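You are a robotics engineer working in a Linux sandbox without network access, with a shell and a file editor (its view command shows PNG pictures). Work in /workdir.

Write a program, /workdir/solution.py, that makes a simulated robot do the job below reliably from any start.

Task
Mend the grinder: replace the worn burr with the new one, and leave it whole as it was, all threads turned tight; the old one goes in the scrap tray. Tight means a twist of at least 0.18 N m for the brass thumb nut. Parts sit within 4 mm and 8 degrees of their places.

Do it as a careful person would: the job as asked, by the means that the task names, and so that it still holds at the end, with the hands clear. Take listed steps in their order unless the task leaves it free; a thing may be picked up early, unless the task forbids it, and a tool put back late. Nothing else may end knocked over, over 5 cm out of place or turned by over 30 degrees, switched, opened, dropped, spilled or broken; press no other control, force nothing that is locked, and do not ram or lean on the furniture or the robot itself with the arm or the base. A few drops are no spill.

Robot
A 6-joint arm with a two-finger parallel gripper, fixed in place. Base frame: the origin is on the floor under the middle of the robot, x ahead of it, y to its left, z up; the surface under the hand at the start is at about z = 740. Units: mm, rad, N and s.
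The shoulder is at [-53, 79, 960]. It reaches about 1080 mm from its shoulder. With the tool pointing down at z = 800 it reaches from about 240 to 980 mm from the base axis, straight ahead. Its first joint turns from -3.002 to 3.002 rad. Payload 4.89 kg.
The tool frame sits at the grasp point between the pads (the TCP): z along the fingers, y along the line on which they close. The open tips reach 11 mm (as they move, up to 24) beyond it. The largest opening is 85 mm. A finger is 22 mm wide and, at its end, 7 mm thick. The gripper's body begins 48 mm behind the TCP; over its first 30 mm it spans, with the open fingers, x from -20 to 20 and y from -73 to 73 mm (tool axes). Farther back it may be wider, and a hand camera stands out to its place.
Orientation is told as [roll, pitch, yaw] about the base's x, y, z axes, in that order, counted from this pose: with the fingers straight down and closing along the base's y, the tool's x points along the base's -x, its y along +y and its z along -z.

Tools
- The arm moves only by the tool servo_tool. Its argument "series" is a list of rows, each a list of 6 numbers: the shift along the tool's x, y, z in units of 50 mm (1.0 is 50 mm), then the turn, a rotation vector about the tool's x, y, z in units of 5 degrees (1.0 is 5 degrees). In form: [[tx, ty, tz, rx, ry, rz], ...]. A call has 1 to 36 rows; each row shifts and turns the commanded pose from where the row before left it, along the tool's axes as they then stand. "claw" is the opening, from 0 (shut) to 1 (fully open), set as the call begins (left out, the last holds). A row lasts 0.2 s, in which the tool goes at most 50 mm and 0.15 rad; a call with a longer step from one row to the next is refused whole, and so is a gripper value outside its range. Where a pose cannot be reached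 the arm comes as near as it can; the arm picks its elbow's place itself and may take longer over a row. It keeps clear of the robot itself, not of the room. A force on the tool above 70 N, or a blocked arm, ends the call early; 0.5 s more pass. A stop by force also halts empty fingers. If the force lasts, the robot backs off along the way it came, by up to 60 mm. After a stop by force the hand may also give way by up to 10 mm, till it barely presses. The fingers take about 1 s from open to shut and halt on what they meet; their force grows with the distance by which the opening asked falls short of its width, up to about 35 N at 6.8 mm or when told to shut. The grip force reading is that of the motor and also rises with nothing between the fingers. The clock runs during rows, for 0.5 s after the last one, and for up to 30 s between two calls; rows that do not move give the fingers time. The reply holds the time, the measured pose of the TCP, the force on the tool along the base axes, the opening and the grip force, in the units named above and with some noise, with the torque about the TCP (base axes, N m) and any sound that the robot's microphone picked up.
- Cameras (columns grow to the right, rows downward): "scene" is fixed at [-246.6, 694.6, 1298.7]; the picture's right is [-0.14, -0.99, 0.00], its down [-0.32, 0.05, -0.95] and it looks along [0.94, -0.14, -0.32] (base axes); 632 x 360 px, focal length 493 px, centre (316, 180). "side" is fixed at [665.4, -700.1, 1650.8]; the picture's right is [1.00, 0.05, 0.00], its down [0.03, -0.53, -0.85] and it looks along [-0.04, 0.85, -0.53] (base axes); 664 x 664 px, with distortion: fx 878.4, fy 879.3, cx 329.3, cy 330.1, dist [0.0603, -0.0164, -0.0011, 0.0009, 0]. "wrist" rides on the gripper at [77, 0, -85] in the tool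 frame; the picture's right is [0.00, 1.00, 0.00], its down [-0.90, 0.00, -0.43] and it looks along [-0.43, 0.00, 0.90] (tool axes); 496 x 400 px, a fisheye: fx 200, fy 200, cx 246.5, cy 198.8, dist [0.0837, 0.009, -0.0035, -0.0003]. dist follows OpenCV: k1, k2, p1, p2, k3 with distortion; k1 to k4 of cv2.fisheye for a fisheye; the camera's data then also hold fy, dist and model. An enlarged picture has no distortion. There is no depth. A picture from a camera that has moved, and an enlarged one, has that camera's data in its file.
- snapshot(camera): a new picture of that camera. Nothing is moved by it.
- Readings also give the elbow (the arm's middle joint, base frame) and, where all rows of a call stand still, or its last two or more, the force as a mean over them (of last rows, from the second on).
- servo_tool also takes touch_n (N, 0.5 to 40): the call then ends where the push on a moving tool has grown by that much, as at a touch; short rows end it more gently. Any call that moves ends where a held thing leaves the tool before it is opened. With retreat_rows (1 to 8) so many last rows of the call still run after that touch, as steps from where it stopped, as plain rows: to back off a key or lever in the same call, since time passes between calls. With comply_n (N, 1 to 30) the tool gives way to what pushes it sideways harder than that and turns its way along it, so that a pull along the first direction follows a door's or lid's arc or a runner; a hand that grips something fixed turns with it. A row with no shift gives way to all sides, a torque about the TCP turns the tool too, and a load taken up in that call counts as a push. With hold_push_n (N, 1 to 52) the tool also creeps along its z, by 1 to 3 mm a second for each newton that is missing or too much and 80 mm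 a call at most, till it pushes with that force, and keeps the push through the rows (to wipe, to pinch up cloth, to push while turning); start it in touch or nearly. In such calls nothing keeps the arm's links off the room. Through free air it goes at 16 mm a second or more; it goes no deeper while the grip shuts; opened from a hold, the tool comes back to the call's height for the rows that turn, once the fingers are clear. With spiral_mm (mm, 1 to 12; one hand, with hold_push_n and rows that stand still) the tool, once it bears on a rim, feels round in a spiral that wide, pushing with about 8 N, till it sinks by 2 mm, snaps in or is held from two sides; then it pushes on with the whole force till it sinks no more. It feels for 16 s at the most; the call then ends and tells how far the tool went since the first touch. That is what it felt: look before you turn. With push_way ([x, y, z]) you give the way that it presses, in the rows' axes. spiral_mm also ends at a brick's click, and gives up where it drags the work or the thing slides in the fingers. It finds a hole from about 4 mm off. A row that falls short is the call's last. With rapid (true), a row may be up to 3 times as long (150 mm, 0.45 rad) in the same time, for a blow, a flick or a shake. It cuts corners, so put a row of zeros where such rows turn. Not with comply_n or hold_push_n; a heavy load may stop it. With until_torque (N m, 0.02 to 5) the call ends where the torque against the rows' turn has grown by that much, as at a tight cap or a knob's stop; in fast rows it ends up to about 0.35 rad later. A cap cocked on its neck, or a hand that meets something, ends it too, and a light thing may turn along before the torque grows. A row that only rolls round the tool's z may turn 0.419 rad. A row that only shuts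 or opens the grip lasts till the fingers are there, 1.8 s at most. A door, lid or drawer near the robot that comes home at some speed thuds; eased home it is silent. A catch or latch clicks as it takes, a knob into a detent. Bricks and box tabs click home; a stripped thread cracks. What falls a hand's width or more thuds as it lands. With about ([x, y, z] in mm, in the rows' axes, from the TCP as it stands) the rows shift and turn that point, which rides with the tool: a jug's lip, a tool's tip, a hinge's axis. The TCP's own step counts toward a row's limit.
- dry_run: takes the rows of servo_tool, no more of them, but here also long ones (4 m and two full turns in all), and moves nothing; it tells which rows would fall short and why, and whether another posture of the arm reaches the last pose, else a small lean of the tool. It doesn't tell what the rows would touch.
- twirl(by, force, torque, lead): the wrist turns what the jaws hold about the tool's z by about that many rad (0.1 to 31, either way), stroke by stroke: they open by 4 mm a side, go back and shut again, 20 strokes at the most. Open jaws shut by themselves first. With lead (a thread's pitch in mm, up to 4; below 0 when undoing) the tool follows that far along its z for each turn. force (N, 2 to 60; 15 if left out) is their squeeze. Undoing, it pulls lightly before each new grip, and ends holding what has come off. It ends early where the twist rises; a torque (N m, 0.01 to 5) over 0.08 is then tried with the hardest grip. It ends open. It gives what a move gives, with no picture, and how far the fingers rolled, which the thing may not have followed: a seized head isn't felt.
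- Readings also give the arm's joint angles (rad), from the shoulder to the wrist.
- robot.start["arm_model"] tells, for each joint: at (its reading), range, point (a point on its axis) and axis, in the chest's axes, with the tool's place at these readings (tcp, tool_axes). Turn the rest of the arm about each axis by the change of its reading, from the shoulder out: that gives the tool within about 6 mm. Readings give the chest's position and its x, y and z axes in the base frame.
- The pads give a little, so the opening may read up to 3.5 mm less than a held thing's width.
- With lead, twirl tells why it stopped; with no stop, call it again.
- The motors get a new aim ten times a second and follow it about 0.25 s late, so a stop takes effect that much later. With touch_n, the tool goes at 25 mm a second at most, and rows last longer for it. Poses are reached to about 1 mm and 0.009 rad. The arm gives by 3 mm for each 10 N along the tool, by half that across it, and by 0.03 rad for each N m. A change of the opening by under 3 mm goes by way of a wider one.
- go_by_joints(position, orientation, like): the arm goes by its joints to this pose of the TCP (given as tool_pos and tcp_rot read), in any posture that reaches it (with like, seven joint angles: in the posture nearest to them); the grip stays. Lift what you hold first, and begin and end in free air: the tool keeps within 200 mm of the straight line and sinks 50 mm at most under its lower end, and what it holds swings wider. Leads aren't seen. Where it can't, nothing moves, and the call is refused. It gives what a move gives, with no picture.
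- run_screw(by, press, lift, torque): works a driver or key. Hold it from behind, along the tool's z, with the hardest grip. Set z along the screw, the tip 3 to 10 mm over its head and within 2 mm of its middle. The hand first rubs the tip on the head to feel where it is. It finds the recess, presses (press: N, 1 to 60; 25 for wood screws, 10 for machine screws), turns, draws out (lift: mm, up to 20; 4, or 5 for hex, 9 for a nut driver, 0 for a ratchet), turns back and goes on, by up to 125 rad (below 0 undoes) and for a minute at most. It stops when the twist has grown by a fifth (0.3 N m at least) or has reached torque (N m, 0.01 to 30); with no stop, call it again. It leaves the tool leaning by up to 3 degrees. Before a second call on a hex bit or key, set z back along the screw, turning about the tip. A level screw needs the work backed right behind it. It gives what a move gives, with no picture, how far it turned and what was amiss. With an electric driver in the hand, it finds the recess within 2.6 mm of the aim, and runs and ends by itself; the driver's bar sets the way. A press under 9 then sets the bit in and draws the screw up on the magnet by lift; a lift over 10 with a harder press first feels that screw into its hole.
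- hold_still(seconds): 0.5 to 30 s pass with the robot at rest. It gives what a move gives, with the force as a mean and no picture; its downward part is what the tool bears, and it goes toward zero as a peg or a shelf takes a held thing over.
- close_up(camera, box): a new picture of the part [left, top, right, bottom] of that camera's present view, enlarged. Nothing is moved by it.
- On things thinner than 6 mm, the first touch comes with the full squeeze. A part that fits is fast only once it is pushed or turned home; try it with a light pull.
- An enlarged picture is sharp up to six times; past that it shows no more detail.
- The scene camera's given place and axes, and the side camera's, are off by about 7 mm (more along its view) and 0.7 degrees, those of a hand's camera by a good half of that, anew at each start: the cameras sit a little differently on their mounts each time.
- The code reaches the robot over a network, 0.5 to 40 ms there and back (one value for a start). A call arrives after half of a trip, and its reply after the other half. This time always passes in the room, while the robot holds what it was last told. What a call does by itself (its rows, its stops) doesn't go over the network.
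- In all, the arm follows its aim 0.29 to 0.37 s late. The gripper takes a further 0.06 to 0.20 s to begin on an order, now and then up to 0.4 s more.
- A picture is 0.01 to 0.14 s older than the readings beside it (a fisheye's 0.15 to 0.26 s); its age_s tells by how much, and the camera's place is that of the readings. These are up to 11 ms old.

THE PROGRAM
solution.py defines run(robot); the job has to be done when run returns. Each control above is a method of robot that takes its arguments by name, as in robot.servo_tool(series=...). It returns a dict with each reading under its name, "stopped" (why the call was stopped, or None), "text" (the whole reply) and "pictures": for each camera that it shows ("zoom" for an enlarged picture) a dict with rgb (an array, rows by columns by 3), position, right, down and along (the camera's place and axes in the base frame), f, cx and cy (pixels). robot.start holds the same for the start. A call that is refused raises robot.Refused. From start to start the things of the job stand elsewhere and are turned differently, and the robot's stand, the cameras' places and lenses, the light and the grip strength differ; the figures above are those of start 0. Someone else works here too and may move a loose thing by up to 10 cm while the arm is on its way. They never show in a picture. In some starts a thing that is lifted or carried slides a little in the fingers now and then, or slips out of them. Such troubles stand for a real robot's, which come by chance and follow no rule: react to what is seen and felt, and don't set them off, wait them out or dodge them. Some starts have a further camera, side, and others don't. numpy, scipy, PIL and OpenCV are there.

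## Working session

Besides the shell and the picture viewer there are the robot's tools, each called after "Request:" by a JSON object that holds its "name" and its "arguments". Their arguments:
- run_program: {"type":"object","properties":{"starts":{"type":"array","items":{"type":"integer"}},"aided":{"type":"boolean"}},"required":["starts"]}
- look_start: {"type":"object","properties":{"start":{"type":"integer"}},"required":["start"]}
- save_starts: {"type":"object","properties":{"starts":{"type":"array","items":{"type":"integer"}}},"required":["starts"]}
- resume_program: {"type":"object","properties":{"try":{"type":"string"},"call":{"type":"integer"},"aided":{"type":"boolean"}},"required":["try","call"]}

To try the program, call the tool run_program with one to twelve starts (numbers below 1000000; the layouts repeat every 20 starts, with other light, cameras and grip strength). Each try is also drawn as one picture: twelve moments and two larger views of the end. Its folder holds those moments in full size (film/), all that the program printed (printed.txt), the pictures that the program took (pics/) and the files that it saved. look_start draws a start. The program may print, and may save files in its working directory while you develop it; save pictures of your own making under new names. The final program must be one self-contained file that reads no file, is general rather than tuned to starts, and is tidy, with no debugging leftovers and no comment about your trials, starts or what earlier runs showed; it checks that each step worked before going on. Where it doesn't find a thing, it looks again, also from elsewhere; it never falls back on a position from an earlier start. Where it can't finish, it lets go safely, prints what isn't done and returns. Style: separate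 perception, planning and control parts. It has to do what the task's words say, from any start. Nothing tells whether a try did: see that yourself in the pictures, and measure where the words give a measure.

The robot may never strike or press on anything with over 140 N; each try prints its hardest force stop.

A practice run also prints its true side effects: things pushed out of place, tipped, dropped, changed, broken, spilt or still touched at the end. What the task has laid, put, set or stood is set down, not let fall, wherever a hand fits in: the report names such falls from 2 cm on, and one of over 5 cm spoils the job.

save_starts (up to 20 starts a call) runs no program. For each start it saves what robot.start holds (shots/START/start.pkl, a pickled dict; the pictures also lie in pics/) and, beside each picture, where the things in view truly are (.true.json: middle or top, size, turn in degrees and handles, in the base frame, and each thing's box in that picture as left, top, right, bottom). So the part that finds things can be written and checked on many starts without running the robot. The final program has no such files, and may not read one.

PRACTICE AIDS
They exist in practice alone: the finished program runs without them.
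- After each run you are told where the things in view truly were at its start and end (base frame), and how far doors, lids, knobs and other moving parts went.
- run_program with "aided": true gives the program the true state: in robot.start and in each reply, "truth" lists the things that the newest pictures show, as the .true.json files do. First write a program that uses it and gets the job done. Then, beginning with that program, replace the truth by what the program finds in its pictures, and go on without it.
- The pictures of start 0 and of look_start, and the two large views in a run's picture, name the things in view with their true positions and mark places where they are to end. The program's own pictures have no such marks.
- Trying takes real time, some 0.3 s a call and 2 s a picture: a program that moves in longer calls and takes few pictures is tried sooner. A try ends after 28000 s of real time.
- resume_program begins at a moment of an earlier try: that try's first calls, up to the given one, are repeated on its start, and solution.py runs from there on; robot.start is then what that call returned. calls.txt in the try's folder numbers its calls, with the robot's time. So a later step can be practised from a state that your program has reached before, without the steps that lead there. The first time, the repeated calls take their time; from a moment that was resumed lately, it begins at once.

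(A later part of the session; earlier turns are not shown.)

View /tmp/m.png

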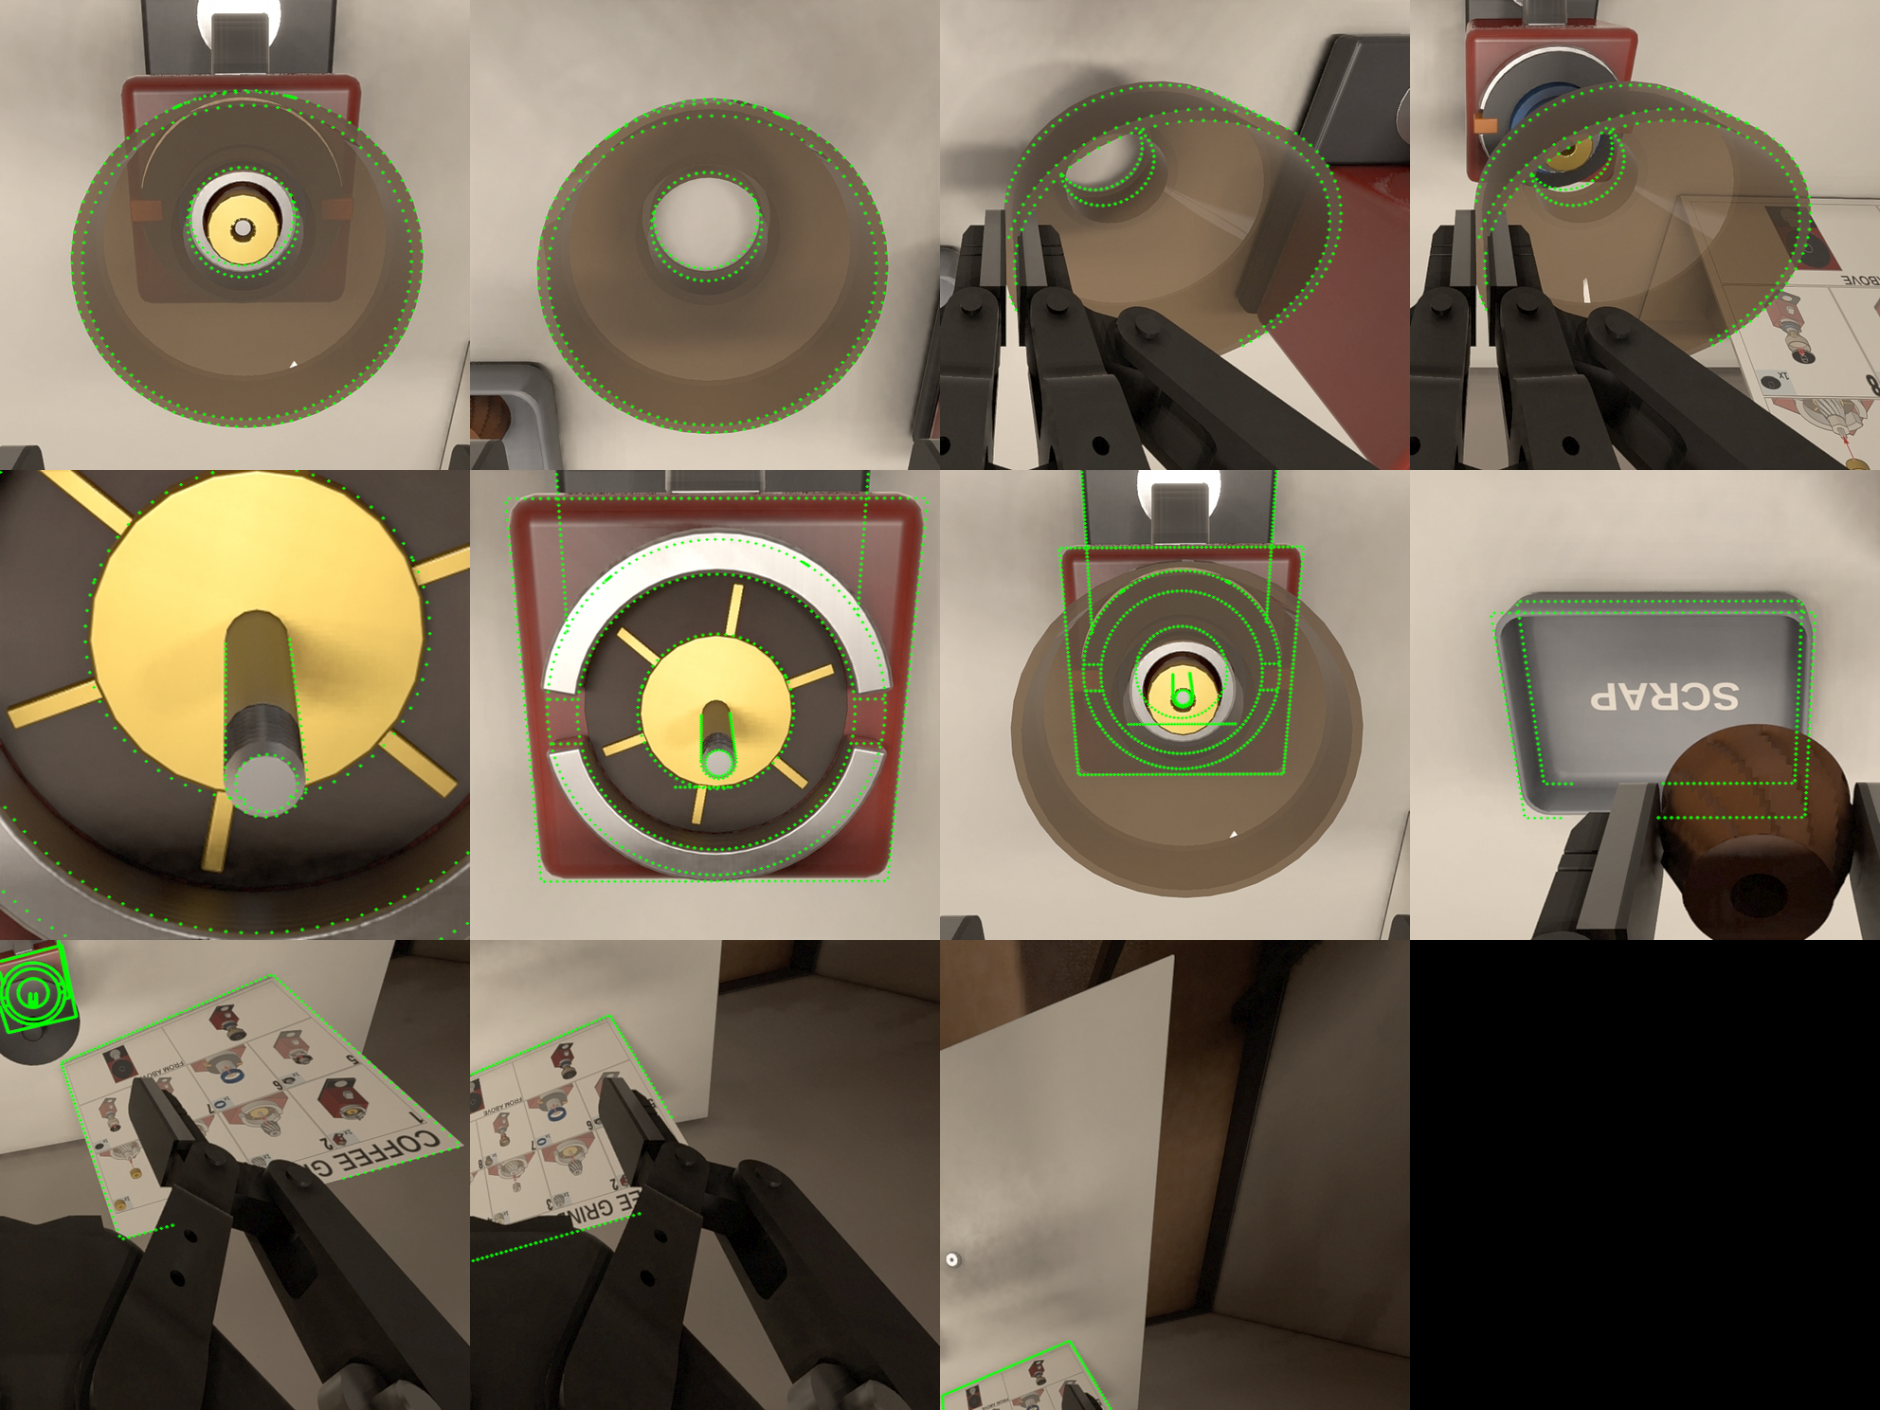

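```bash
cd /workdir && ls && cat src/a_geometry.py && cat src/c_vision.py
```

```text
aided.py
base.py
dv.py
lib0.py
mk.sh
mont.py
pics
pt.py
runs
shots
solution.py
src
start0
t1.py
t2.py
t3.py
t4.py
t5.py
t6.py
"""Replaces the worn burr of a coffee grinder.

The grinder is taken apart from the top, its parts are parked on the table, the worn burr goes in
the scrap tray, and all is put back over the new burr. Each step is a loop of looking, deciding
and acting, which ends only when a look shows the part where it belongs.
"""

from dataclasses import dataclass

import cv2
import numpy as np
from scipy import ndimage
from scipy.optimize import least_squares
from scipy.spatial.transform import Rotation


class Setback(Exception):
    """A step went wrong; the job looks round again and retries."""


# =============================================================================
# Geometry (mm, rad, N)
# =============================================================================

EX, EY, UP = np.eye(3)
FLAT = EX + EY


def unit(v):
    return v / np.maximum(np.linalg.norm(v, axis=-1, keepdims=True), 1e-9)


def turn(vector):
    return cv2.Rodrigues(np.array(vector, float))[0]


def turn_between(a, b):
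    """The rotation vector, in base axes, that takes the orientation a to b."""
    return Rotation.from_matrix(b @ a.T).as_rotvec()


def swing(a, b):
    """The shortest rotation that takes the direction a to b."""
    return turn(unit(np.cross(a, b)) * angle(a, b))


def angle(a, b):
    return float(np.arccos(np.clip(unit(a) @ unit(b), -1, 1)))


def wrap(a, period=2 * np.pi):
    return (a + period / 2) % period - period / 2


def heading(yaw):
    return np.stack([np.cos(yaw), np.sin(yaw), np.zeros_like(yaw)], -1)


def apart(a, b):
    """Horizontal distance."""
    return np.linalg.norm((a - b) * FLAT, axis=-1)


def at_height(p, z):
    return p * FLAT + z * UP


def bearing(v):
    return float(np.arctan2(v[1], v[0]))


def grid(*axes):
    return np.stack(np.meshgrid(*axes, indexing='ij'), -1).reshape(-1, len(axes)).astype(float)


def span(reach, step):
    count = int(np.ceil(reach / step))
    return step * np.arange(-count, count + 1)


class Pose:
    """A rigid placement: origin p and axes R."""

    def __init__(self, p=(0, 0, 0), R=np.eye(3)):
        self.p, self.R = np.array(p, float), np.array(R, float)

    @staticmethod
    def level(p, yaw=0.0):
        return Pose(p, turn(UP * yaw))

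    def __matmul__(self, other):
        return Pose(self.apply(other.p), self.R @ other.R)

    def apply(self, points):
        return np.asarray(points, float) @ self.R.T + self.p

    def local(self, points):
        return (points - self.p) @ self.R

    def inverse(self):
        return Pose(-self.R.T @ self.p, self.R.T)

    def shifted(self, by):
        return Pose(self.p + by, self.R)

    def turned(self, rotation, about):
        return Pose(about + rotation @ (self.p - about), rotation @ self.R)

    @property
    def axis(self):
        return self.R[:, 2]

    @property
    def tilt(self):
        return angle(self.axis, UP)

    @property
    def yaw(self):
        return bearing(self.R[:, 0])


class Block:
    """A box between two corners in the frame of a pose."""

    def __init__(self, pose, low, high):
        self.pose = pose
        self.low, self.high = np.minimum(low, high).astype(float), np.maximum(low, high).astype(float)

    def distance(self, points):
        q = self.pose.local(points)
        out = np.maximum(self.low - q, q - self.high)
        return np.linalg.norm(np.maximum(out, 0), axis=-1) + np.minimum(out.max(-1), 0)

    def points(self, spacing=1e9):
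        return self.pose.apply(grid(*[np.linspace(a, b, 2 + int((b - a) / spacing))
                                      for a, b in zip(self.low, self.high)]))

    def crossed(self, points, eye):
        """Whether the box lies between each point and the eye."""
        q = self.pose.local(points)
        way = self.pose.local(eye) - q + 1e-9
        a, b = (self.low - q) / way, (self.high - q) / way
        return np.minimum(a, b).max(-1).clip(0) < np.maximum(a, b).min(-1).clip(None, 1)


class Ring:
    """A hollow or solid cylinder round the z axis of a pose."""

    def __init__(self, pose, inner, outer, bottom, top):
        self.pose, self.inner, self.outer, self.bottom, self.top = pose, inner, outer, bottom, top

    def distance(self, points):
        q = self.pose.local(points)
        r = np.hypot(q[..., 0], q[..., 1])
        radial = np.maximum(r - self.outer, self.inner - r) if self.inner else r - self.outer
        axial = np.maximum(self.bottom - q[..., 2], q[..., 2] - self.top)
        return np.hypot(radial.clip(0), axial.clip(0)) + np.maximum(radial, axial).clip(None, 0)

    def points(self):
        rim = self.outer * heading(np.linspace(0, 2 * np.pi, 24, endpoint=False))
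        return self.pose.apply(np.vstack([rim + self.bottom * UP, rim + self.top * UP]))


# =============================================================================
# Perception: pictures, and the fitting of shapes to their edges
# =============================================================================

class View:
    """A picture with its camera; that of the wrist is placed by the tool's pose and its mount."""

    def __init__(self, picture, tool=None, mount=None, screens=()):
        self.rgb = np.asarray(picture['rgb'])
        self.size = np.array(self.rgb.shape[1::-1])
        axes = np.array([picture['right'], picture['down'], picture['along']], float).T
        self.camera = tool @ mount if mount else Pose(picture['position'], axes)
        self.tool, self.screens = tool, screens
        self.focal = np.array([picture['f'], picture.get('fy', picture['f'])], float)
        self.middle = np.array([picture['cx'], picture['cy']], float)
        self.fisheye = picture.get('model') == 'fisheye'
        self.lens = picture.get('dist')
        self._tensors = {}

    def project(self, points):
        q = self.camera.local(points)
        if self.fisheye:
            off = np.maximum(np.hypot(q[..., 0], q[..., 1]), 1e-9)
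            a = np.arctan2(off, q[..., 2])
            xy = q[..., :2] * (a * np.polyval([*self.lens[::-1], 1], a * a) / off)[..., None]
        else:
            xy = q[..., :2] / np.maximum(q[..., 2:], 1e-3)
            if self.lens is not None:
                r2 = np.minimum((xy ** 2).sum(-1, keepdims=True), 1)
                xy = xy * (1 + self.lens[0] * r2 + self.lens[1] * r2 ** 2)
        return xy * self.focal + self.middle

    def scale(self, point):
        """Pixels to a millimetre at that point."""
        return self.focal[0] / np.linalg.norm(point - self.camera.p)

    def shows(self, uv, margin=3):
        return ((uv >= margin) & (uv <= self.size - 1 - margin)).all(-1)

    def masked(self, points):
        """Which points the hand hides."""
        hidden = np.zeros(len(points), bool)
        for block in self.screens:
            hidden |= block.crossed(points, self.camera.p)
        return hidden

    def sample(self, image, uv):
        at = np.clip(np.rint(uv), 0, self.size - 1).astype(int)
        return image[at[..., 1], at[..., 0]]

    def normals(self, points, tangents):
        uv = self.project(points)
        return uv, unit(self.project(points + 0.2 * tangents) - uv)[..., ::-1] * [1, -1]

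    def tensor(self, blur):
        """Per pixel: the squared colour slope, its two directional parts, and the noise floor."""
        blur = max(1.0, round(2 * blur) / 2)
        if blur not in self._tensors:
            tone = cv2.GaussianBlur(np.log(self.rgb.astype(np.float32) + 20), (0, 0), blur)
            gy, gx = np.gradient(tone, axis=(0, 1))
            xx, yy, xy = (gx * gx).mean(2), (gy * gy).mean(2), (gx * gy).mean(2)
            floor = max(4 * np.percentile(xx + yy, 25), (0.004 / blur) ** 2)
            self._tensors[blur] = np.dstack([xx + yy, xx - yy, 2 * xy]), floor
        return self._tensors[blur]

    def agreement(self, uv, normals, blur):
        """From -1 to 1 for each point: does an edge with that normal pass there?"""
        tensor, floor = self.tensor(blur)
        t = self.sample(tensor, uv)
        nx, ny = normals[..., 0], normals[..., 1]
        along = t[..., 1] * (nx * nx - ny * ny) + t[..., 2] * 2 * nx * ny
        return along / (t[..., 0] + floor) * self.shows(uv)

    def nearest_edges(self, uv, normals, reach):
        """For each point, the offset along its normal to the likeliest edge, and a weight."""
        tensor, floor = self.tensor(1.0)
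        steps = span(reach + 1, 0.5)
        probe = (uv[:, None] + steps[:, None] * normals[:, None]).astype(np.float32)
        t = cv2.remap(tensor, probe[..., 0], probe[..., 1], cv2.INTER_CUBIC)
        nx, ny = normals[:, :1], normals[:, 1:]
        power = np.maximum(t[..., 1] * (nx * nx - ny * ny) + t[..., 2] * 2 * nx * ny, 0)
        slope = np.sqrt(power)
        left, mid, right = slope[:, :-2], slope[:, 1:-1], slope[:, 2:]
        clear = (power / (np.abs(t[..., 0]) + floor))[:, 1:-1]
        merit = ((mid > left) & (mid >= right) & (clear > 0.4)) * np.sqrt(mid) \
            * np.exp(-0.5 * (steps[1:-1] / reach) ** 2)
        best = np.arange(len(uv)), merit.argmax(1)
        bend = np.minimum(left[best] - 2 * mid[best] + right[best], -1e-9)
        offset = steps[1:-1][best[1]] + 0.25 * np.clip((left[best] - right[best]) / bend, -1, 1)
        return offset, np.minimum(clear[best], 1) * (merit[best] > 0) * self.shows(uv)


class Shape:
    """The edges of a thing: those of a turned profile [(r, z), ...] and further straight ones.

    The profile runs counter-clockwise. rims lists its corners that always show as edges, soft
    those that show only in outline; lobes gives the height of six waves round some of the rims.
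    """

    CELL = 0.25

    def __init__(self, profile=(), rims=(), soft=(), lobes=None, lines=(), spacing=3.0):
        self.profile = np.array(profile, float).reshape(-1, 2)
        self.spacing = spacing
        self._soft = {i: self._rim(*self.profile[i], 0) for i in soft}
        curves = [(np.zeros((0, 3)),) * 2] + [self._rim(*self.profile[i], (lobes or {}).get(i, 0)) for i in rims]
        curves += [self._line(np.array(a, float), np.array(b, float))
                   for line in lines for a, b in zip(line, line[1:])]
        self.points, self.tangents = map(np.vstack, zip(*curves))
        if len(self.profile):
            cells = np.rint(self.profile / self.CELL).astype(np.int32)
            self._low = cells[:, 1].min() - 2
            solid = np.zeros((cells[:, 1].max() - self._low + 3, cells[:, 0].max() + 3), np.uint8)
            cv2.fillPoly(solid, [cells - [0, self._low]], 1)
            self._solid = cv2.erode(solid, np.ones((3, 3), np.uint8)) > 0

    def _rim(self, r, z, wave):
        a = np.linspace(0, 2 * np.pi, max(24, int(2 * np.pi * r / self.spacing)), endpoint=False)
        ring = [heading(b) * (r + wave * np.cos(6 * b))[:, None] + z * UP for b in (a, a + 1e-3)]
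        return ring[0], unit(ring[1] - ring[0])

    def _line(self, a, b):
        count = max(1, int(np.linalg.norm(b - a) / self.spacing))
        return a + np.outer((np.arange(count) + 0.5) / count, b - a), np.tile(unit(b - a), (count, 1))

    def _outline(self, eye):
        """Where the turned surface bends away from the eye: on its flanks and at its soft corners."""
        reach = max(np.hypot(eye[0], eye[1]), 1e-6)
        for (r0, z0), (r1, z1) in zip(self.profile, self.profile[1:]):
            if z1 - z0 > 1:
                cosine = (r0 + (r0 - r1) * (z0 - eye[2]) / (z1 - z0)) / reach
                for side in (-1, 1) if abs(cosine) < 1 else ():
                    way = heading(bearing(eye) + side * np.arccos(cosine))
                    yield self._line(way * r0 + z0 * UP, way * r1 + z1 * UP)
        for corner, (points, tangents) in self._soft.items():
            sight = np.c_[np.cross(tangents, UP) @ eye, np.full(len(points), eye[2])] - self.profile[corner]
            before, after = np.diff(self.profile[corner - 1:corner + 2], axis=0)[:, ::-1] * [1, -1]
            grazed = (sight @ before) * (sight @ after) < 0
            yield points[grazed], tangents[grazed]

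    def hides(self, points, eye):
        """Which points lie behind the turned body, seen from the eye."""
        if not len(self.profile):
            return np.zeros(len(points), bool)
        depths = np.geomspace(0.6, 2.5 * np.abs(self.profile).max(), 70)
        way = points[:, None] + unit(eye - points)[:, None] * depths[:, None]
        row = np.rint(way[..., 2] / self.CELL).astype(int) - self._low
        column = np.rint(np.hypot(way[..., 0], way[..., 1]) / self.CELL).astype(int)
        rows, columns = self._solid.shape
        return self._solid[np.clip(row, 0, rows - 1), np.minimum(column, columns - 1)].any(1)

    def edges(self, pose, view):
        """Points and tangents, in the shape's frame, of the edges that the view can see."""
        eye = pose.local(view.camera.p)
        points, tangents = map(np.vstack, zip((self.points, self.tangents), *self._outline(eye)))
        seen = ~self.hides(points, eye) & ~view.masked(pose.apply(points))
        return points[seen], tangents[seen]


def support(shape, pose, views):
    """The share of a shape's edges that the pictures bear out."""
    marks = []
    for view in views:
        points, tangents = shape.edges(pose, view)
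        uv, normals = view.normals(pose.apply(points), tangents @ pose.R.T)
        offset, weight = view.nearest_edges(uv, normals, 2.5)
        slack = max(1.2, 0.35 * view.scale(pose.p))
        marks.append((weight * (np.abs(offset) < slack))[view.shows(uv)])
    marks = np.concatenate(marks)
    return marks.sum() / max(len(marks), 30)


def scan(shape, poses, views, shifts, step):
    """Tries each pose at each shift; returns (agreement, pose) for each, the best first."""
    results = []
    for pose in poses:
        total, count = np.zeros(len(shifts)), 0
        for view in views:
            points, tangents = shape.edges(pose, view)
            every = max(1, len(points) // 90)
            points, tangents = pose.apply(points[::every]), tangents[::every] @ pose.R.T
            uv, normals = view.normals(points + shifts[:, None], tangents)
            total += view.agreement(uv, normals, 0.5 * step * view.scale(pose.p)).sum(1)
            count += len(points)
        results.append((total.max() / max(count, 30), pose.shifted(shifts[total.argmax()])))
    return sorted(results, key=lambda result: -result[0])


def match_edges(shape, pose, views, reach):
    """Pairs model points with picture edges up to reach (mm) away; gives a misfit function."""
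    pairs = []
    for view in views:
        points, tangents = shape.edges(pose, view)
        uv, normals = view.normals(pose.apply(points), tangents @ pose.R.T)
        scale = view.scale(pose.p)
        offset, weight = view.nearest_edges(uv, normals, max(1.5, reach * scale))
        pairs.append((view, points, uv + offset[:, None] * normals,
                      normals * (weight / max(1.0, 0.3 * reach * scale))[:, None]))
    return lambda trial: np.concatenate(
        [((view.project(trial.apply(points)) - goal) * normals).sum(1)
         for view, points, goal, normals in pairs])


def solve(misfit, start):
    """Robust least squares over unknowns that are each expected to lie within about 1."""
    def terms(x):
        m = misfit(x)
        return np.concatenate([np.sign(m) * np.sqrt(np.log1p(m * m)), x])
    return least_squares(terms, start, max_nfev=15).x


def refine(shape, pose, views, freedom, reach=2.0):
    """Settles a pose on the edges; each row of freedom is a likely shift and turn, in base axes."""
    def moved(start, x):
        twist = x @ freedom
        return Pose(start.p + twist[:3], turn(twist[3:]) @ start.R)

    for share in (1, 0.6, 0.35, 0.2):
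        misfit = match_edges(shape, pose, views, reach * share)
        pose = moved(pose, solve(lambda x: misfit(moved(pose, x)), np.zeros(len(freedom))))
    return pose


def freedom(shifts=(), turns=()):
    return np.array([[*s, 0, 0, 0] for s in shifts] + [[0, 0, 0, *t] for t in turns], float)
```

```bash
cd /workdir && cat src/d_models.py && cat src/e_detect.py
```

```text
# =============================================================================
# What the things look like. Each has its origin under its middle, and z up.
# =============================================================================

TABLE_HEIGHT = 740.0
THREAD_PITCH = 1.25
TIGHT_TORQUE = 0.18


def rectangle(x0, x1, y0, y1, z):
    return [(x0, y0, z), (x1, y0, z), (x1, y1, z), (x0, y1, z), (x0, y0, z)]


@dataclass(eq=False)
class Part:
    name: str
    shape: Shape
    seat: float             # its foot over the table, when fitted
    entry: float            # how far above the seat it first meets the grinder
    tips: float             # the fingertips over its foot, when gripped from above
    width: float            # between the pads, when gripped
    opening: float          # of the fingers, to pass it
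    offset: float = 0.0     # of the grip from its axis
    period: float = 0.0     # the turn after which it sits the same; 0 if any turn will do
    keyed: bool = False     # whether its turn can be seen
    rests: tuple = (0,)     # the tilts, in degrees, at which it can lie still
    waist: float = None     # the height of a band by which it can be gripped in any attitude
    warm: bool = None       # brown or brass (True) or steel (False), where that tells it apart

    @property
    def radius(self):
        return self.shape.profile[:, 0].max()

    @property
    def height(self):
        return self.shape.profile[:, 1].max()

    def middle(self, pose):
        return pose.apply(UP * self.height / 2)

    def extent(self, pose):
        """The heights of its lowest and its highest point."""
        r, z = self.shape.profile.T
        along, across = pose.p[2] + z * np.cos(pose.tilt), r * np.sin(pose.tilt)
        return (along - across).min(), (along + across).max()

    def resting(self, R, spot):
        """Its pose when turned by R, with its middle over the spot and its lowest point on that level."""
        pose = Pose(spot - R @ UP * self.height / 2, R)
        return pose.shifted(UP * (spot[2] - self.extent(pose)[0]))

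    def points(self, pose):
        ways = heading(np.linspace(0, 2 * np.pi, 16, endpoint=False))
        return pose.apply(np.vstack([r * ways + z * UP for r, z in self.shape.profile]))

    def solids(self, pose):
        outside = zip(self.shape.profile, self.shape.profile[1:])
        return [Ring(pose, 0, max(r0, r1), z0, z1) for (r0, z0), (r1, z1) in outside if z1 > z0]


BURR_SHAPE = Shape([(4.5, 0), (18, 0), (18, 6), (16.4, 14), (12, 24), (4.5, 24), (4.5, 0)],
                   rims=[0, 1, 4, 5], soft=[2, 3], spacing=1.2)
BURR = dict(shape=BURR_SHAPE, seat=115, entry=46, tips=2.5, width=35, opening=47,
            rests=(0, 114, 180), waist=6)
WORN_BURR = Part('worn burr', warm=True, **BURR)
NEW_BURR = Part('new burr', warm=False, **BURR)
AUGER = Part(
    'auger',
    Shape([(4.4, 0), (11, 0), (11, 12), (4.4, 12), (4.4, 0)], rims=[0, 1, 2, 3],
          lobes={0: 0.25, 1: 0.6, 2: 0.6, 3: 0.25}, spacing=1.0),
    seat=139, entry=22, tips=2, width=21.4, opening=38, period=np.pi / 3, keyed=True,
    rests=(0, 90), waist=6, warm=False)
NUT = Part(
    'thumb nut',
    Shape([(4.5, 0), (8, 0), (8, 3), (13.9, 3.2), (13.9, 14.7), (4.6, 15), (4.5, 0)],
          rims=[0, 1, 3, 4, 5], spacing=1.2),
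    seat=151, entry=10, tips=4, width=27, opening=42, rests=(0, 90, 180), waist=9, warm=True)
CARRIER = Part(
    'ring carrier',
    Shape([(16.5, 0), (36, 0), (36, 7), (45, 7), (45, 12), (28, 12), (28, 23), (22, 23), (22, 33.5),
           (20.5, 35), (16.5, 35), (16.5, 0)], rims=[4, 5, 6, 10], soft=[1, 3, 8, 9],
          lines=[rectangle(35, 50, -5, 5, 13), rectangle(-50, -35, -5, 5, 13)], spacing=2.0),
    seat=117, entry=49, tips=25, width=44, opening=62, period=np.pi, keyed=True, rests=(0, 136, 180))
HOPPER = Part(
    'hopper',
    Shape([(22.3, 0), (26, 0), (26, 15), (50, 60), (50, 85), (47, 85), (47, 61), (20.7, 12.5),
           (22.3, 12), (22.3, 0)], rims=[0, 4, 5, 7], soft=[1, 3]),
    seat=140, entry=26, tips=67, width=4, opening=26, offset=48.2, period=2 * np.pi, rests=(0, 68, 180))
LID = Part(
    'lid',
    Shape([(0, 0), (46, 0), (46, 7), (50.8, 7.7), (50.8, 9.9), (11, 11.5), (11.5, 26.5), (10, 28), (0, 28)],
          rims=[5], soft=[1, 3, 4, 6, 7]),
    seat=218, entry=7, tips=13, width=23, opening=45, period=2 * np.pi, rests=(0, 156))

COVERS = [LID, HOPPER, CARRIER, NUT, AUGER]

# The grinder's origin is under its shaft; its slots lie along x and its front looks along -y.
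BODY_TOP = rectangle(-54, 54, -54, 54, 106)
GRINDER_BODY = Shape(lines=[BODY_TOP, [(-56.5, -60, 8), (-56.5, -116, 8), (56.5, -116, 8), (56.5, -60, 8)]])
GRINDER_TOP = Shape(
    [(0, 106), (46.8, 106), (46.8, 123), (38, 123), (38, 112), (20.8, 112), (20.8, 115), (4, 115), (4, 160),
     (3.1, 161), (0, 161)], rims=[2, 3, 6, 9], spacing=2.0,
    lines=[BODY_TOP] + [[(38 * a, 7.4 * b, 123), (46 * a, 8.6 * b, 123)] for a in (-1, 1) for b in (-1, 1)])
TRAY = Shape(lines=[[(-55, 49.5 * side, 27), (55, 49.5 * side, 27)] for side in (-1, 1)]
             + [[(64.5 * side, -40, 27), (64.5 * side, 40, 27)] for side in (-1, 1)])
TRAY_FLOOR = 4.0
CARD = Shape(lines=[[(-210, -96, 1), (210, -96, 1), (210, 56, 266), (-210, 56, 266), (-210, -96, 1)]], spacing=8.0)


def grinder_solids(pose):
    return [Block(pose, (-55, -55, 0), (55, 55, 108)), Block(pose, (-57, -116, 0), (57, 57, 10)),
            Block(pose, (-16, -90, 30), (16, -55, 85)), Ring(pose, 38, 47, 108, 123),
            Ring(pose, 0, 21, 108, 115), Ring(pose, 0, 4, 115, 161)]


def tray_solids(pose):
    return [Block(pose, (-65, -50, 0), (65, 50, TRAY_FLOOR))] \
        + [Block(pose, (-65, 46 * side, 0), (65, 50 * side, 28)) for side in (-1, 1)] \
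        + [Block(pose, (61 * side, -50, 0), (65 * side, 50, 28)) for side in (-1, 1)]


def card_solids(pose):
    return [Block(pose @ Pose((0, -96, 0), turn(EX * np.arctan2(266, 152))), (-210, 0, -165), (210, 308, 0))]


FULL_OPENING = 85.0
TOOL_DOWN = np.diag([-1.0, 1.0, -1.0])
CAMERA_BLOCK = (38, -20, -130), (100, 20, -82)


def tip_reach(width):
    """How far the fingertips stand beyond the TCP."""
    return np.sqrt(57.15 ** 2 - (width / 2 - 5.3) ** 2) - 32.85


def hand_blocks(tool, width):
    """The four pieces of the two fingertips, then the rest of the hand but for its camera."""
    y, z = width / 2, tip_reach(width)
    finger = [((-11, y, z - 7), (11, y + 7, z)), ((-11, y, z - 41), (11, y + 13, z - 7)),
              ((-14, y, z - 55), (14, y + 32, z - 41)), ((-20, 0, -100), (20, min(75, y + 55), min(z - 55, -40)))]
    return [Block(tool, np.multiply(low, (1, side, 1)), np.multiply(high, (1, side, 1)))
            for low, high in finger for side in (-1, 1)] \
        + [Block(tool, (-36, -36, -280), (36, 36, -100)), Block(tool, (-54, -17, -125), (-31, 17, -83))]


class Scene:
    """What is believed of the table and the things on it."""

    def __init__(self):
        self.level = TABLE_HEIGHT
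        self.table = self.grinder = self.tray = self.card = None
        self.poses = {}
        self.turns = {}

    def seat(self, part):
        return self.grinder @ Pose.level(UP * part.seat, self.turns.get(part, 0.0))

    def solids(self, but=None):
        fixed = [(self.grinder, grinder_solids), (self.tray, tray_solids), (self.card, card_solids)]
        loose = [(pose, part.solids) for part, pose in self.poses.items() if part is not but]
        return [solid for pose, build in fixed + loose if pose for solid in build(pose)]

    def on_axis(self, part, pose):
        return apart(part.middle(pose), self.grinder.p) < 8 and pose.p[2] > self.level + 100

    def seated(self, part, pose):
        seat = self.seat(part)
        twisted = part.keyed and abs(wrap(pose.yaw - seat.yaw, part.period)) > np.radians(6)
        return (apart(pose.p, seat.p) < 2.5 and abs(pose.p[2] - seat.p[2]) < 2
                and pose.tilt < np.radians(4) and not twisted)

    def in_tray(self, point):
        return self.tray is not None and (np.abs(self.tray.local(point))[:2] < (58, 43)).all()

    def floor(self, point):
        """The height of what a small thing at this point would rest on."""
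        q = self.grinder.local(point)
        if np.abs(q[:2]).max() < 55:
            return self.level + (114 if np.hypot(q[0], q[1]) < 38 else 108)
        if abs(q[0]) < 57 and -116 < q[1] < 0:
            return self.level + 10
        return self.level + TRAY_FLOOR * self.in_tray(point)


# =============================================================================
# Perception: finding the things
# =============================================================================

ON_LEVEL = freedom([3 * EX, 3 * EY])
SLIDING = freedom([3 * EX, 3 * EY], [0.05 * UP])


def square(reach, step):
    return grid(span(reach, step), span(reach, step), [0])


def ground_points(view, pixels, z):
    """Where the rays through these pixels meet the level z, and whether they do so nearby."""
    xy = (np.asarray(pixels, float) - view.middle) / view.focal
    if view.fisheye:
        a = np.linspace(0, 1.5, 60)
        bent = a * np.polyval([*view.lens[::-1], 1], a * a)
        xy = unit(xy) * np.tan(np.interp(np.linalg.norm(xy, axis=1), bent, a))[:, None]
    rays = unit(np.c_[xy, np.ones(len(xy))]) @ view.camera.R.T
    lengths = (z - view.camera.p[2]) / np.minimum(rays[:, 2], -1e-3)
    return view.camera.p + rays * lengths[:, None], lengths < 2000


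def spot_red_body(views, level):
    """Rough places of red things of about the grinder's size, the likeliest first."""
    places = []
    for view in views:
        red, green, blue = cv2.GaussianBlur(view.rgb, (0, 0), 1).astype(float).transpose(2, 0, 1)
        mask = (red > 1.8 * green) & (red > 1.8 * blue) & (green < 1.45 * blue + 4) & (red > 40)
        mask = cv2.morphologyEx(mask.astype(np.uint8), cv2.MORPH_CLOSE, np.ones((7, 7), np.uint8))
        _, _, stats, centres = cv2.connectedComponentsWithStats(mask)
        points, near = ground_points(view, centres, level + 60)
        for point, area in zip(points[1:][near[1:]], stats[1:, cv2.CC_STAT_AREA][near[1:]]):
            size = area / view.scale(point) ** 2
            if 2000 < size < 30000 and 250 < apart(point, 0) < 1100:
                places.append((size, at_height(point, level)))
    return [place for _, place in sorted(places, key=lambda entry: -entry[0])]


def find_fixture(shape, views, around, shifts, step, yaws):
    """The pose and support of a thing that stands level, at one of these shifts and turns."""
    best = None
    for _, pose in scan(shape, [Pose.level(around, yaw) for yaw in yaws], views, shifts, step)[:3]:
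        pose = refine(shape, pose, views, SLIDING * 3, 1.5 * step)
        found = support(shape, pose, views), pose
        best = found if best is None or found[0] > best[0] else best
    return best


def calibrate(views, lid, mount):
    """The wrist camera's true mount and the lid's pose, from views of the lid from all sides."""
    misfits = []
    for view in views:
        pose = scan(LID.shape, [lid], [view], square(16, 2), 2)[0][1]
        pose = refine(LID.shape, pose, [view], freedom(4 * np.eye(3)), 4.0)
        misfits.append(match_edges(LID.shape, pose, [view], 0.6))

    def place(x):
        trial = mount @ Pose(3 * x[:3], turn(0.006 * x[3:6]))
        for view in views:
            view.camera = view.tool @ trial
        return trial, lid.shifted(x[6:] * [20, 20, 1])

    def misfit(x, softness):
        pose = place(x)[1]
        return np.concatenate([each(pose) for each in misfits]) / softness

    x = np.zeros(9)
    for softness in (30, 8, 2):
        x = solve(lambda trial: misfit(trial, softness), x)
    for reach in (1.0, 0.5):
        misfits = [match_edges(LID.shape, place(x)[1], views, reach)]
        x = solve(lambda trial: misfit(trial, 1), x)
    return place(x)


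class TableMap:
    """Where the table shows bare, on a grid round the grinder."""

    STEP = 5.0

    def __init__(self, views, middle):
        self.origin = middle - 800 * FLAT
        cells = np.arange(0, 1600, self.STEP)
        self.points = (self.origin + grid(cells, cells, [0])).reshape(len(cells), len(cells), 3)
        near = apart(self.points, middle) < 250
        self.bare = np.zeros(near.shape, bool)
        colours = []
        for view in views:
            uv = view.project(self.points)
            calm = (view.tensor(1.0)[0][..., 0] < 0.02 ** 2) & (view.rgb.max(2) > 60)
            patches = view.sample(ndimage.label(ndimage.binary_opening(calm))[0], uv) * view.shows(uv)
            seen = patches == np.bincount(patches[near & (patches > 0)], minlength=2).argmax()
            self.bare |= seen & (patches > 0)
            colours.append(view.sample(view.rgb, uv[seen & near]))
        self.warmth = warmth(np.vstack(colours))
        whole = np.zeros(near.shape, np.uint8)
        cv2.fillConvexPoly(whole, cv2.convexHull(np.argwhere(self.bare)[:, ::-1].astype(np.int32)), 1)
        self._to_edge = ndimage.distance_transform_edt(whole) * self.STEP
        self._to_clutter = ndimage.distance_transform_edt(self.bare) * self.STEP

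    def _look_up(self, image, points):
        at = np.clip(np.rint((points - self.origin)[..., :2] / self.STEP), 0, len(image) - 1).astype(int)
        return image[at[..., 0], at[..., 1]]

    def to_edge(self, points):
        return self._look_up(self._to_edge, points)

    def to_clutter(self, points):
        return self._look_up(self._to_clutter, points)

    def cells(self, every):
        points = self.points[::every, ::every].reshape(-1, 3)
        return points[self.to_edge(points) > 0]


def warmth(colours):
    """How much redder than blue these colours are."""
    colours = colours.astype(float) + 5
    return float(np.median(np.log(colours[:, 0] / colours[:, 2])))


def find_tray_and_card(views, scene):
    """The poses of the tray and of the card; None for one that doesn't show."""
    found = []
    for shape, every, yaws, least in ((TRAY, 1, np.arange(0, 180, 10), 0.5), (CARD, 3, np.arange(0, 360, 5), 0.35)):
        cells = scene.table.cells(every)
        cells = cells[(apart(cells, scene.grinder.p) > 110) & (scene.table.to_clutter(cells) < 25)
                      & (scene.table.to_edge(cells) > 40)]
        quality, pose = find_fixture(shape, views, scene.grinder.p, (cells - scene.grinder.p) * FLAT,
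                                     every * TableMap.STEP, np.radians(yaws))
        found.append(pose if quality > least else None)
    return found


def cover(view, solids, margin):
    """The pixels on which these solids show."""
    mask = np.zeros(view.size[::-1], np.uint8)
    for solid in solids:
        points = solid.points(20) if isinstance(solid, Block) else solid.points()
        points = points[view.camera.local(points)[:, 2] > 20]
        if len(points) > 2:
            outline = np.clip(view.project(points), -8000, 8000).astype(np.int32)
            cv2.fillConvexPoly(mask, cv2.convexHull(outline), 1)
    return ndimage.distance_transform_edt(mask == 0) < margin if mask.any() else mask > 0


def strange_spots(view, scene, part):
    """Places on the table where the view shows something that no known thing accounts for."""
    tensor, floor = view.tensor(1.0)
    busy = tensor[..., 0] > max(3 * floor, 0.009 ** 2)
    busy &= ~cover(view, [*scene.solids(but=part), *view.screens], 7)
    pixels = np.argwhere(busy)[:, ::-1]
    points, near = ground_points(view, pixels, scene.level + min(part.height, 30) / 2)
    busy[busy] = near & (scene.table.to_edge(points) > 25)
    labels, count = ndimage.label(ndimage.binary_closing(busy, iterations=3))
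    spots = []
    for label in range(1, count + 1):
        points = ground_points(view, np.argwhere(labels == label)[:, ::-1], scene.level + part.height / 2)[0]
        if len(points) > 25 and np.ptp(points, axis=0).max() > 0.7 * part.radius:
            spots.append(at_height((points.min(0) + points.max(0)) / 2, scene.level))
    return spots


def attitudes(part):
    """The orientations in which a part can lie still, closely enough spaced for a scan."""
    for tilt in np.radians(part.rests):
        level = np.isclose(np.sin(tilt), 0)
        spins = np.arange(0, part.period, np.pi / 12) if part.keyed and level else [np.pi / 6 * part.keyed]
        for way in [0.0] if level else np.radians(np.arange(0, 360, 15)):
            for spin in spins:
                yield turn(UP * way) @ turn(EX * tilt) @ turn(UP * spin)


def part_freedom(part, pose, loose):
    """A part on a level floor can only slide and turn; a loose one can also rise and tip."""
    if loose:
        across = [0.05 * pose.R[:, 0], 0.05 * pose.R[:, 1]]
        return freedom(3 * np.eye(3), across + [0.1 * pose.axis] * part.keyed)
    lying = np.sin(pose.tilt) > 0.2
    return freedom([3 * EX, 3 * EY], [0.1 * UP] * bool(part.keyed or lying))


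def right_colour(part, pose, views, scene):
    if part.warm is None:
        return True
    patch = pose.apply(UP * part.height * 0.7 + square(0.5 * part.radius, 1.0))
    colours = np.vstack([view.sample(view.rgb, view.project(patch)) for view in views])
    return (warmth(colours) - scene.table.warmth > 0.22) == part.warm


def find_part(part, guesses, views, scene, reach, loose=False, tries=4):
    """The pose and support of a part that lies within reach of one of the guessed poses."""
    step = 1.0 if part.radius < 30 and reach < 16 else 2.0
    rises = span(4, 2) if loose else [0]
    best = 0.0, None
    for _, pose in scan(part.shape, guesses, views, grid(span(reach, step), span(reach, step), rises), step)[:tries]:
        pose = refine(part.shape, pose, views, part_freedom(part, pose, loose), 1.5 * step)
        quality = support(part.shape, pose, views)
        if quality > best[0] and right_colour(part, pose, views, scene):
            best = quality, pose
    return best


def find_in_hand(part, pose, view):
    """The pose and support of a held part, which may have slid or tipped between the pads."""
    x, y, z = view.tool.R.T
    slides = grid(span(5, 1), [0], np.arange(-4.0, 13)) @ view.tool.R.T
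    spins = span(0.15, 0.05) if part.keyed else [0]
    pose = scan(part.shape, [pose @ Pose.level((0, 0, 0), a) for a in spins], [view], slides, 1.0)[0][1]
    spin = [0.05 * pose.axis] * part.keyed
    straight = refine(part.shape, pose, [view], freedom([2 * x, y, 2 * z], spin), 1.5)
    tipped = refine(part.shape, straight, [view], freedom([2 * x, y, 2 * z], spin + [0.1 * x, 0.1 * y]), 3.0)
    plain, better = support(part.shape, straight, [view]), support(part.shape, tipped, [view])
    if angle(tipped.axis, straight.axis) > np.radians(2) and better > plain + 0.05:
        return better, tipped
    return plain, straight
```

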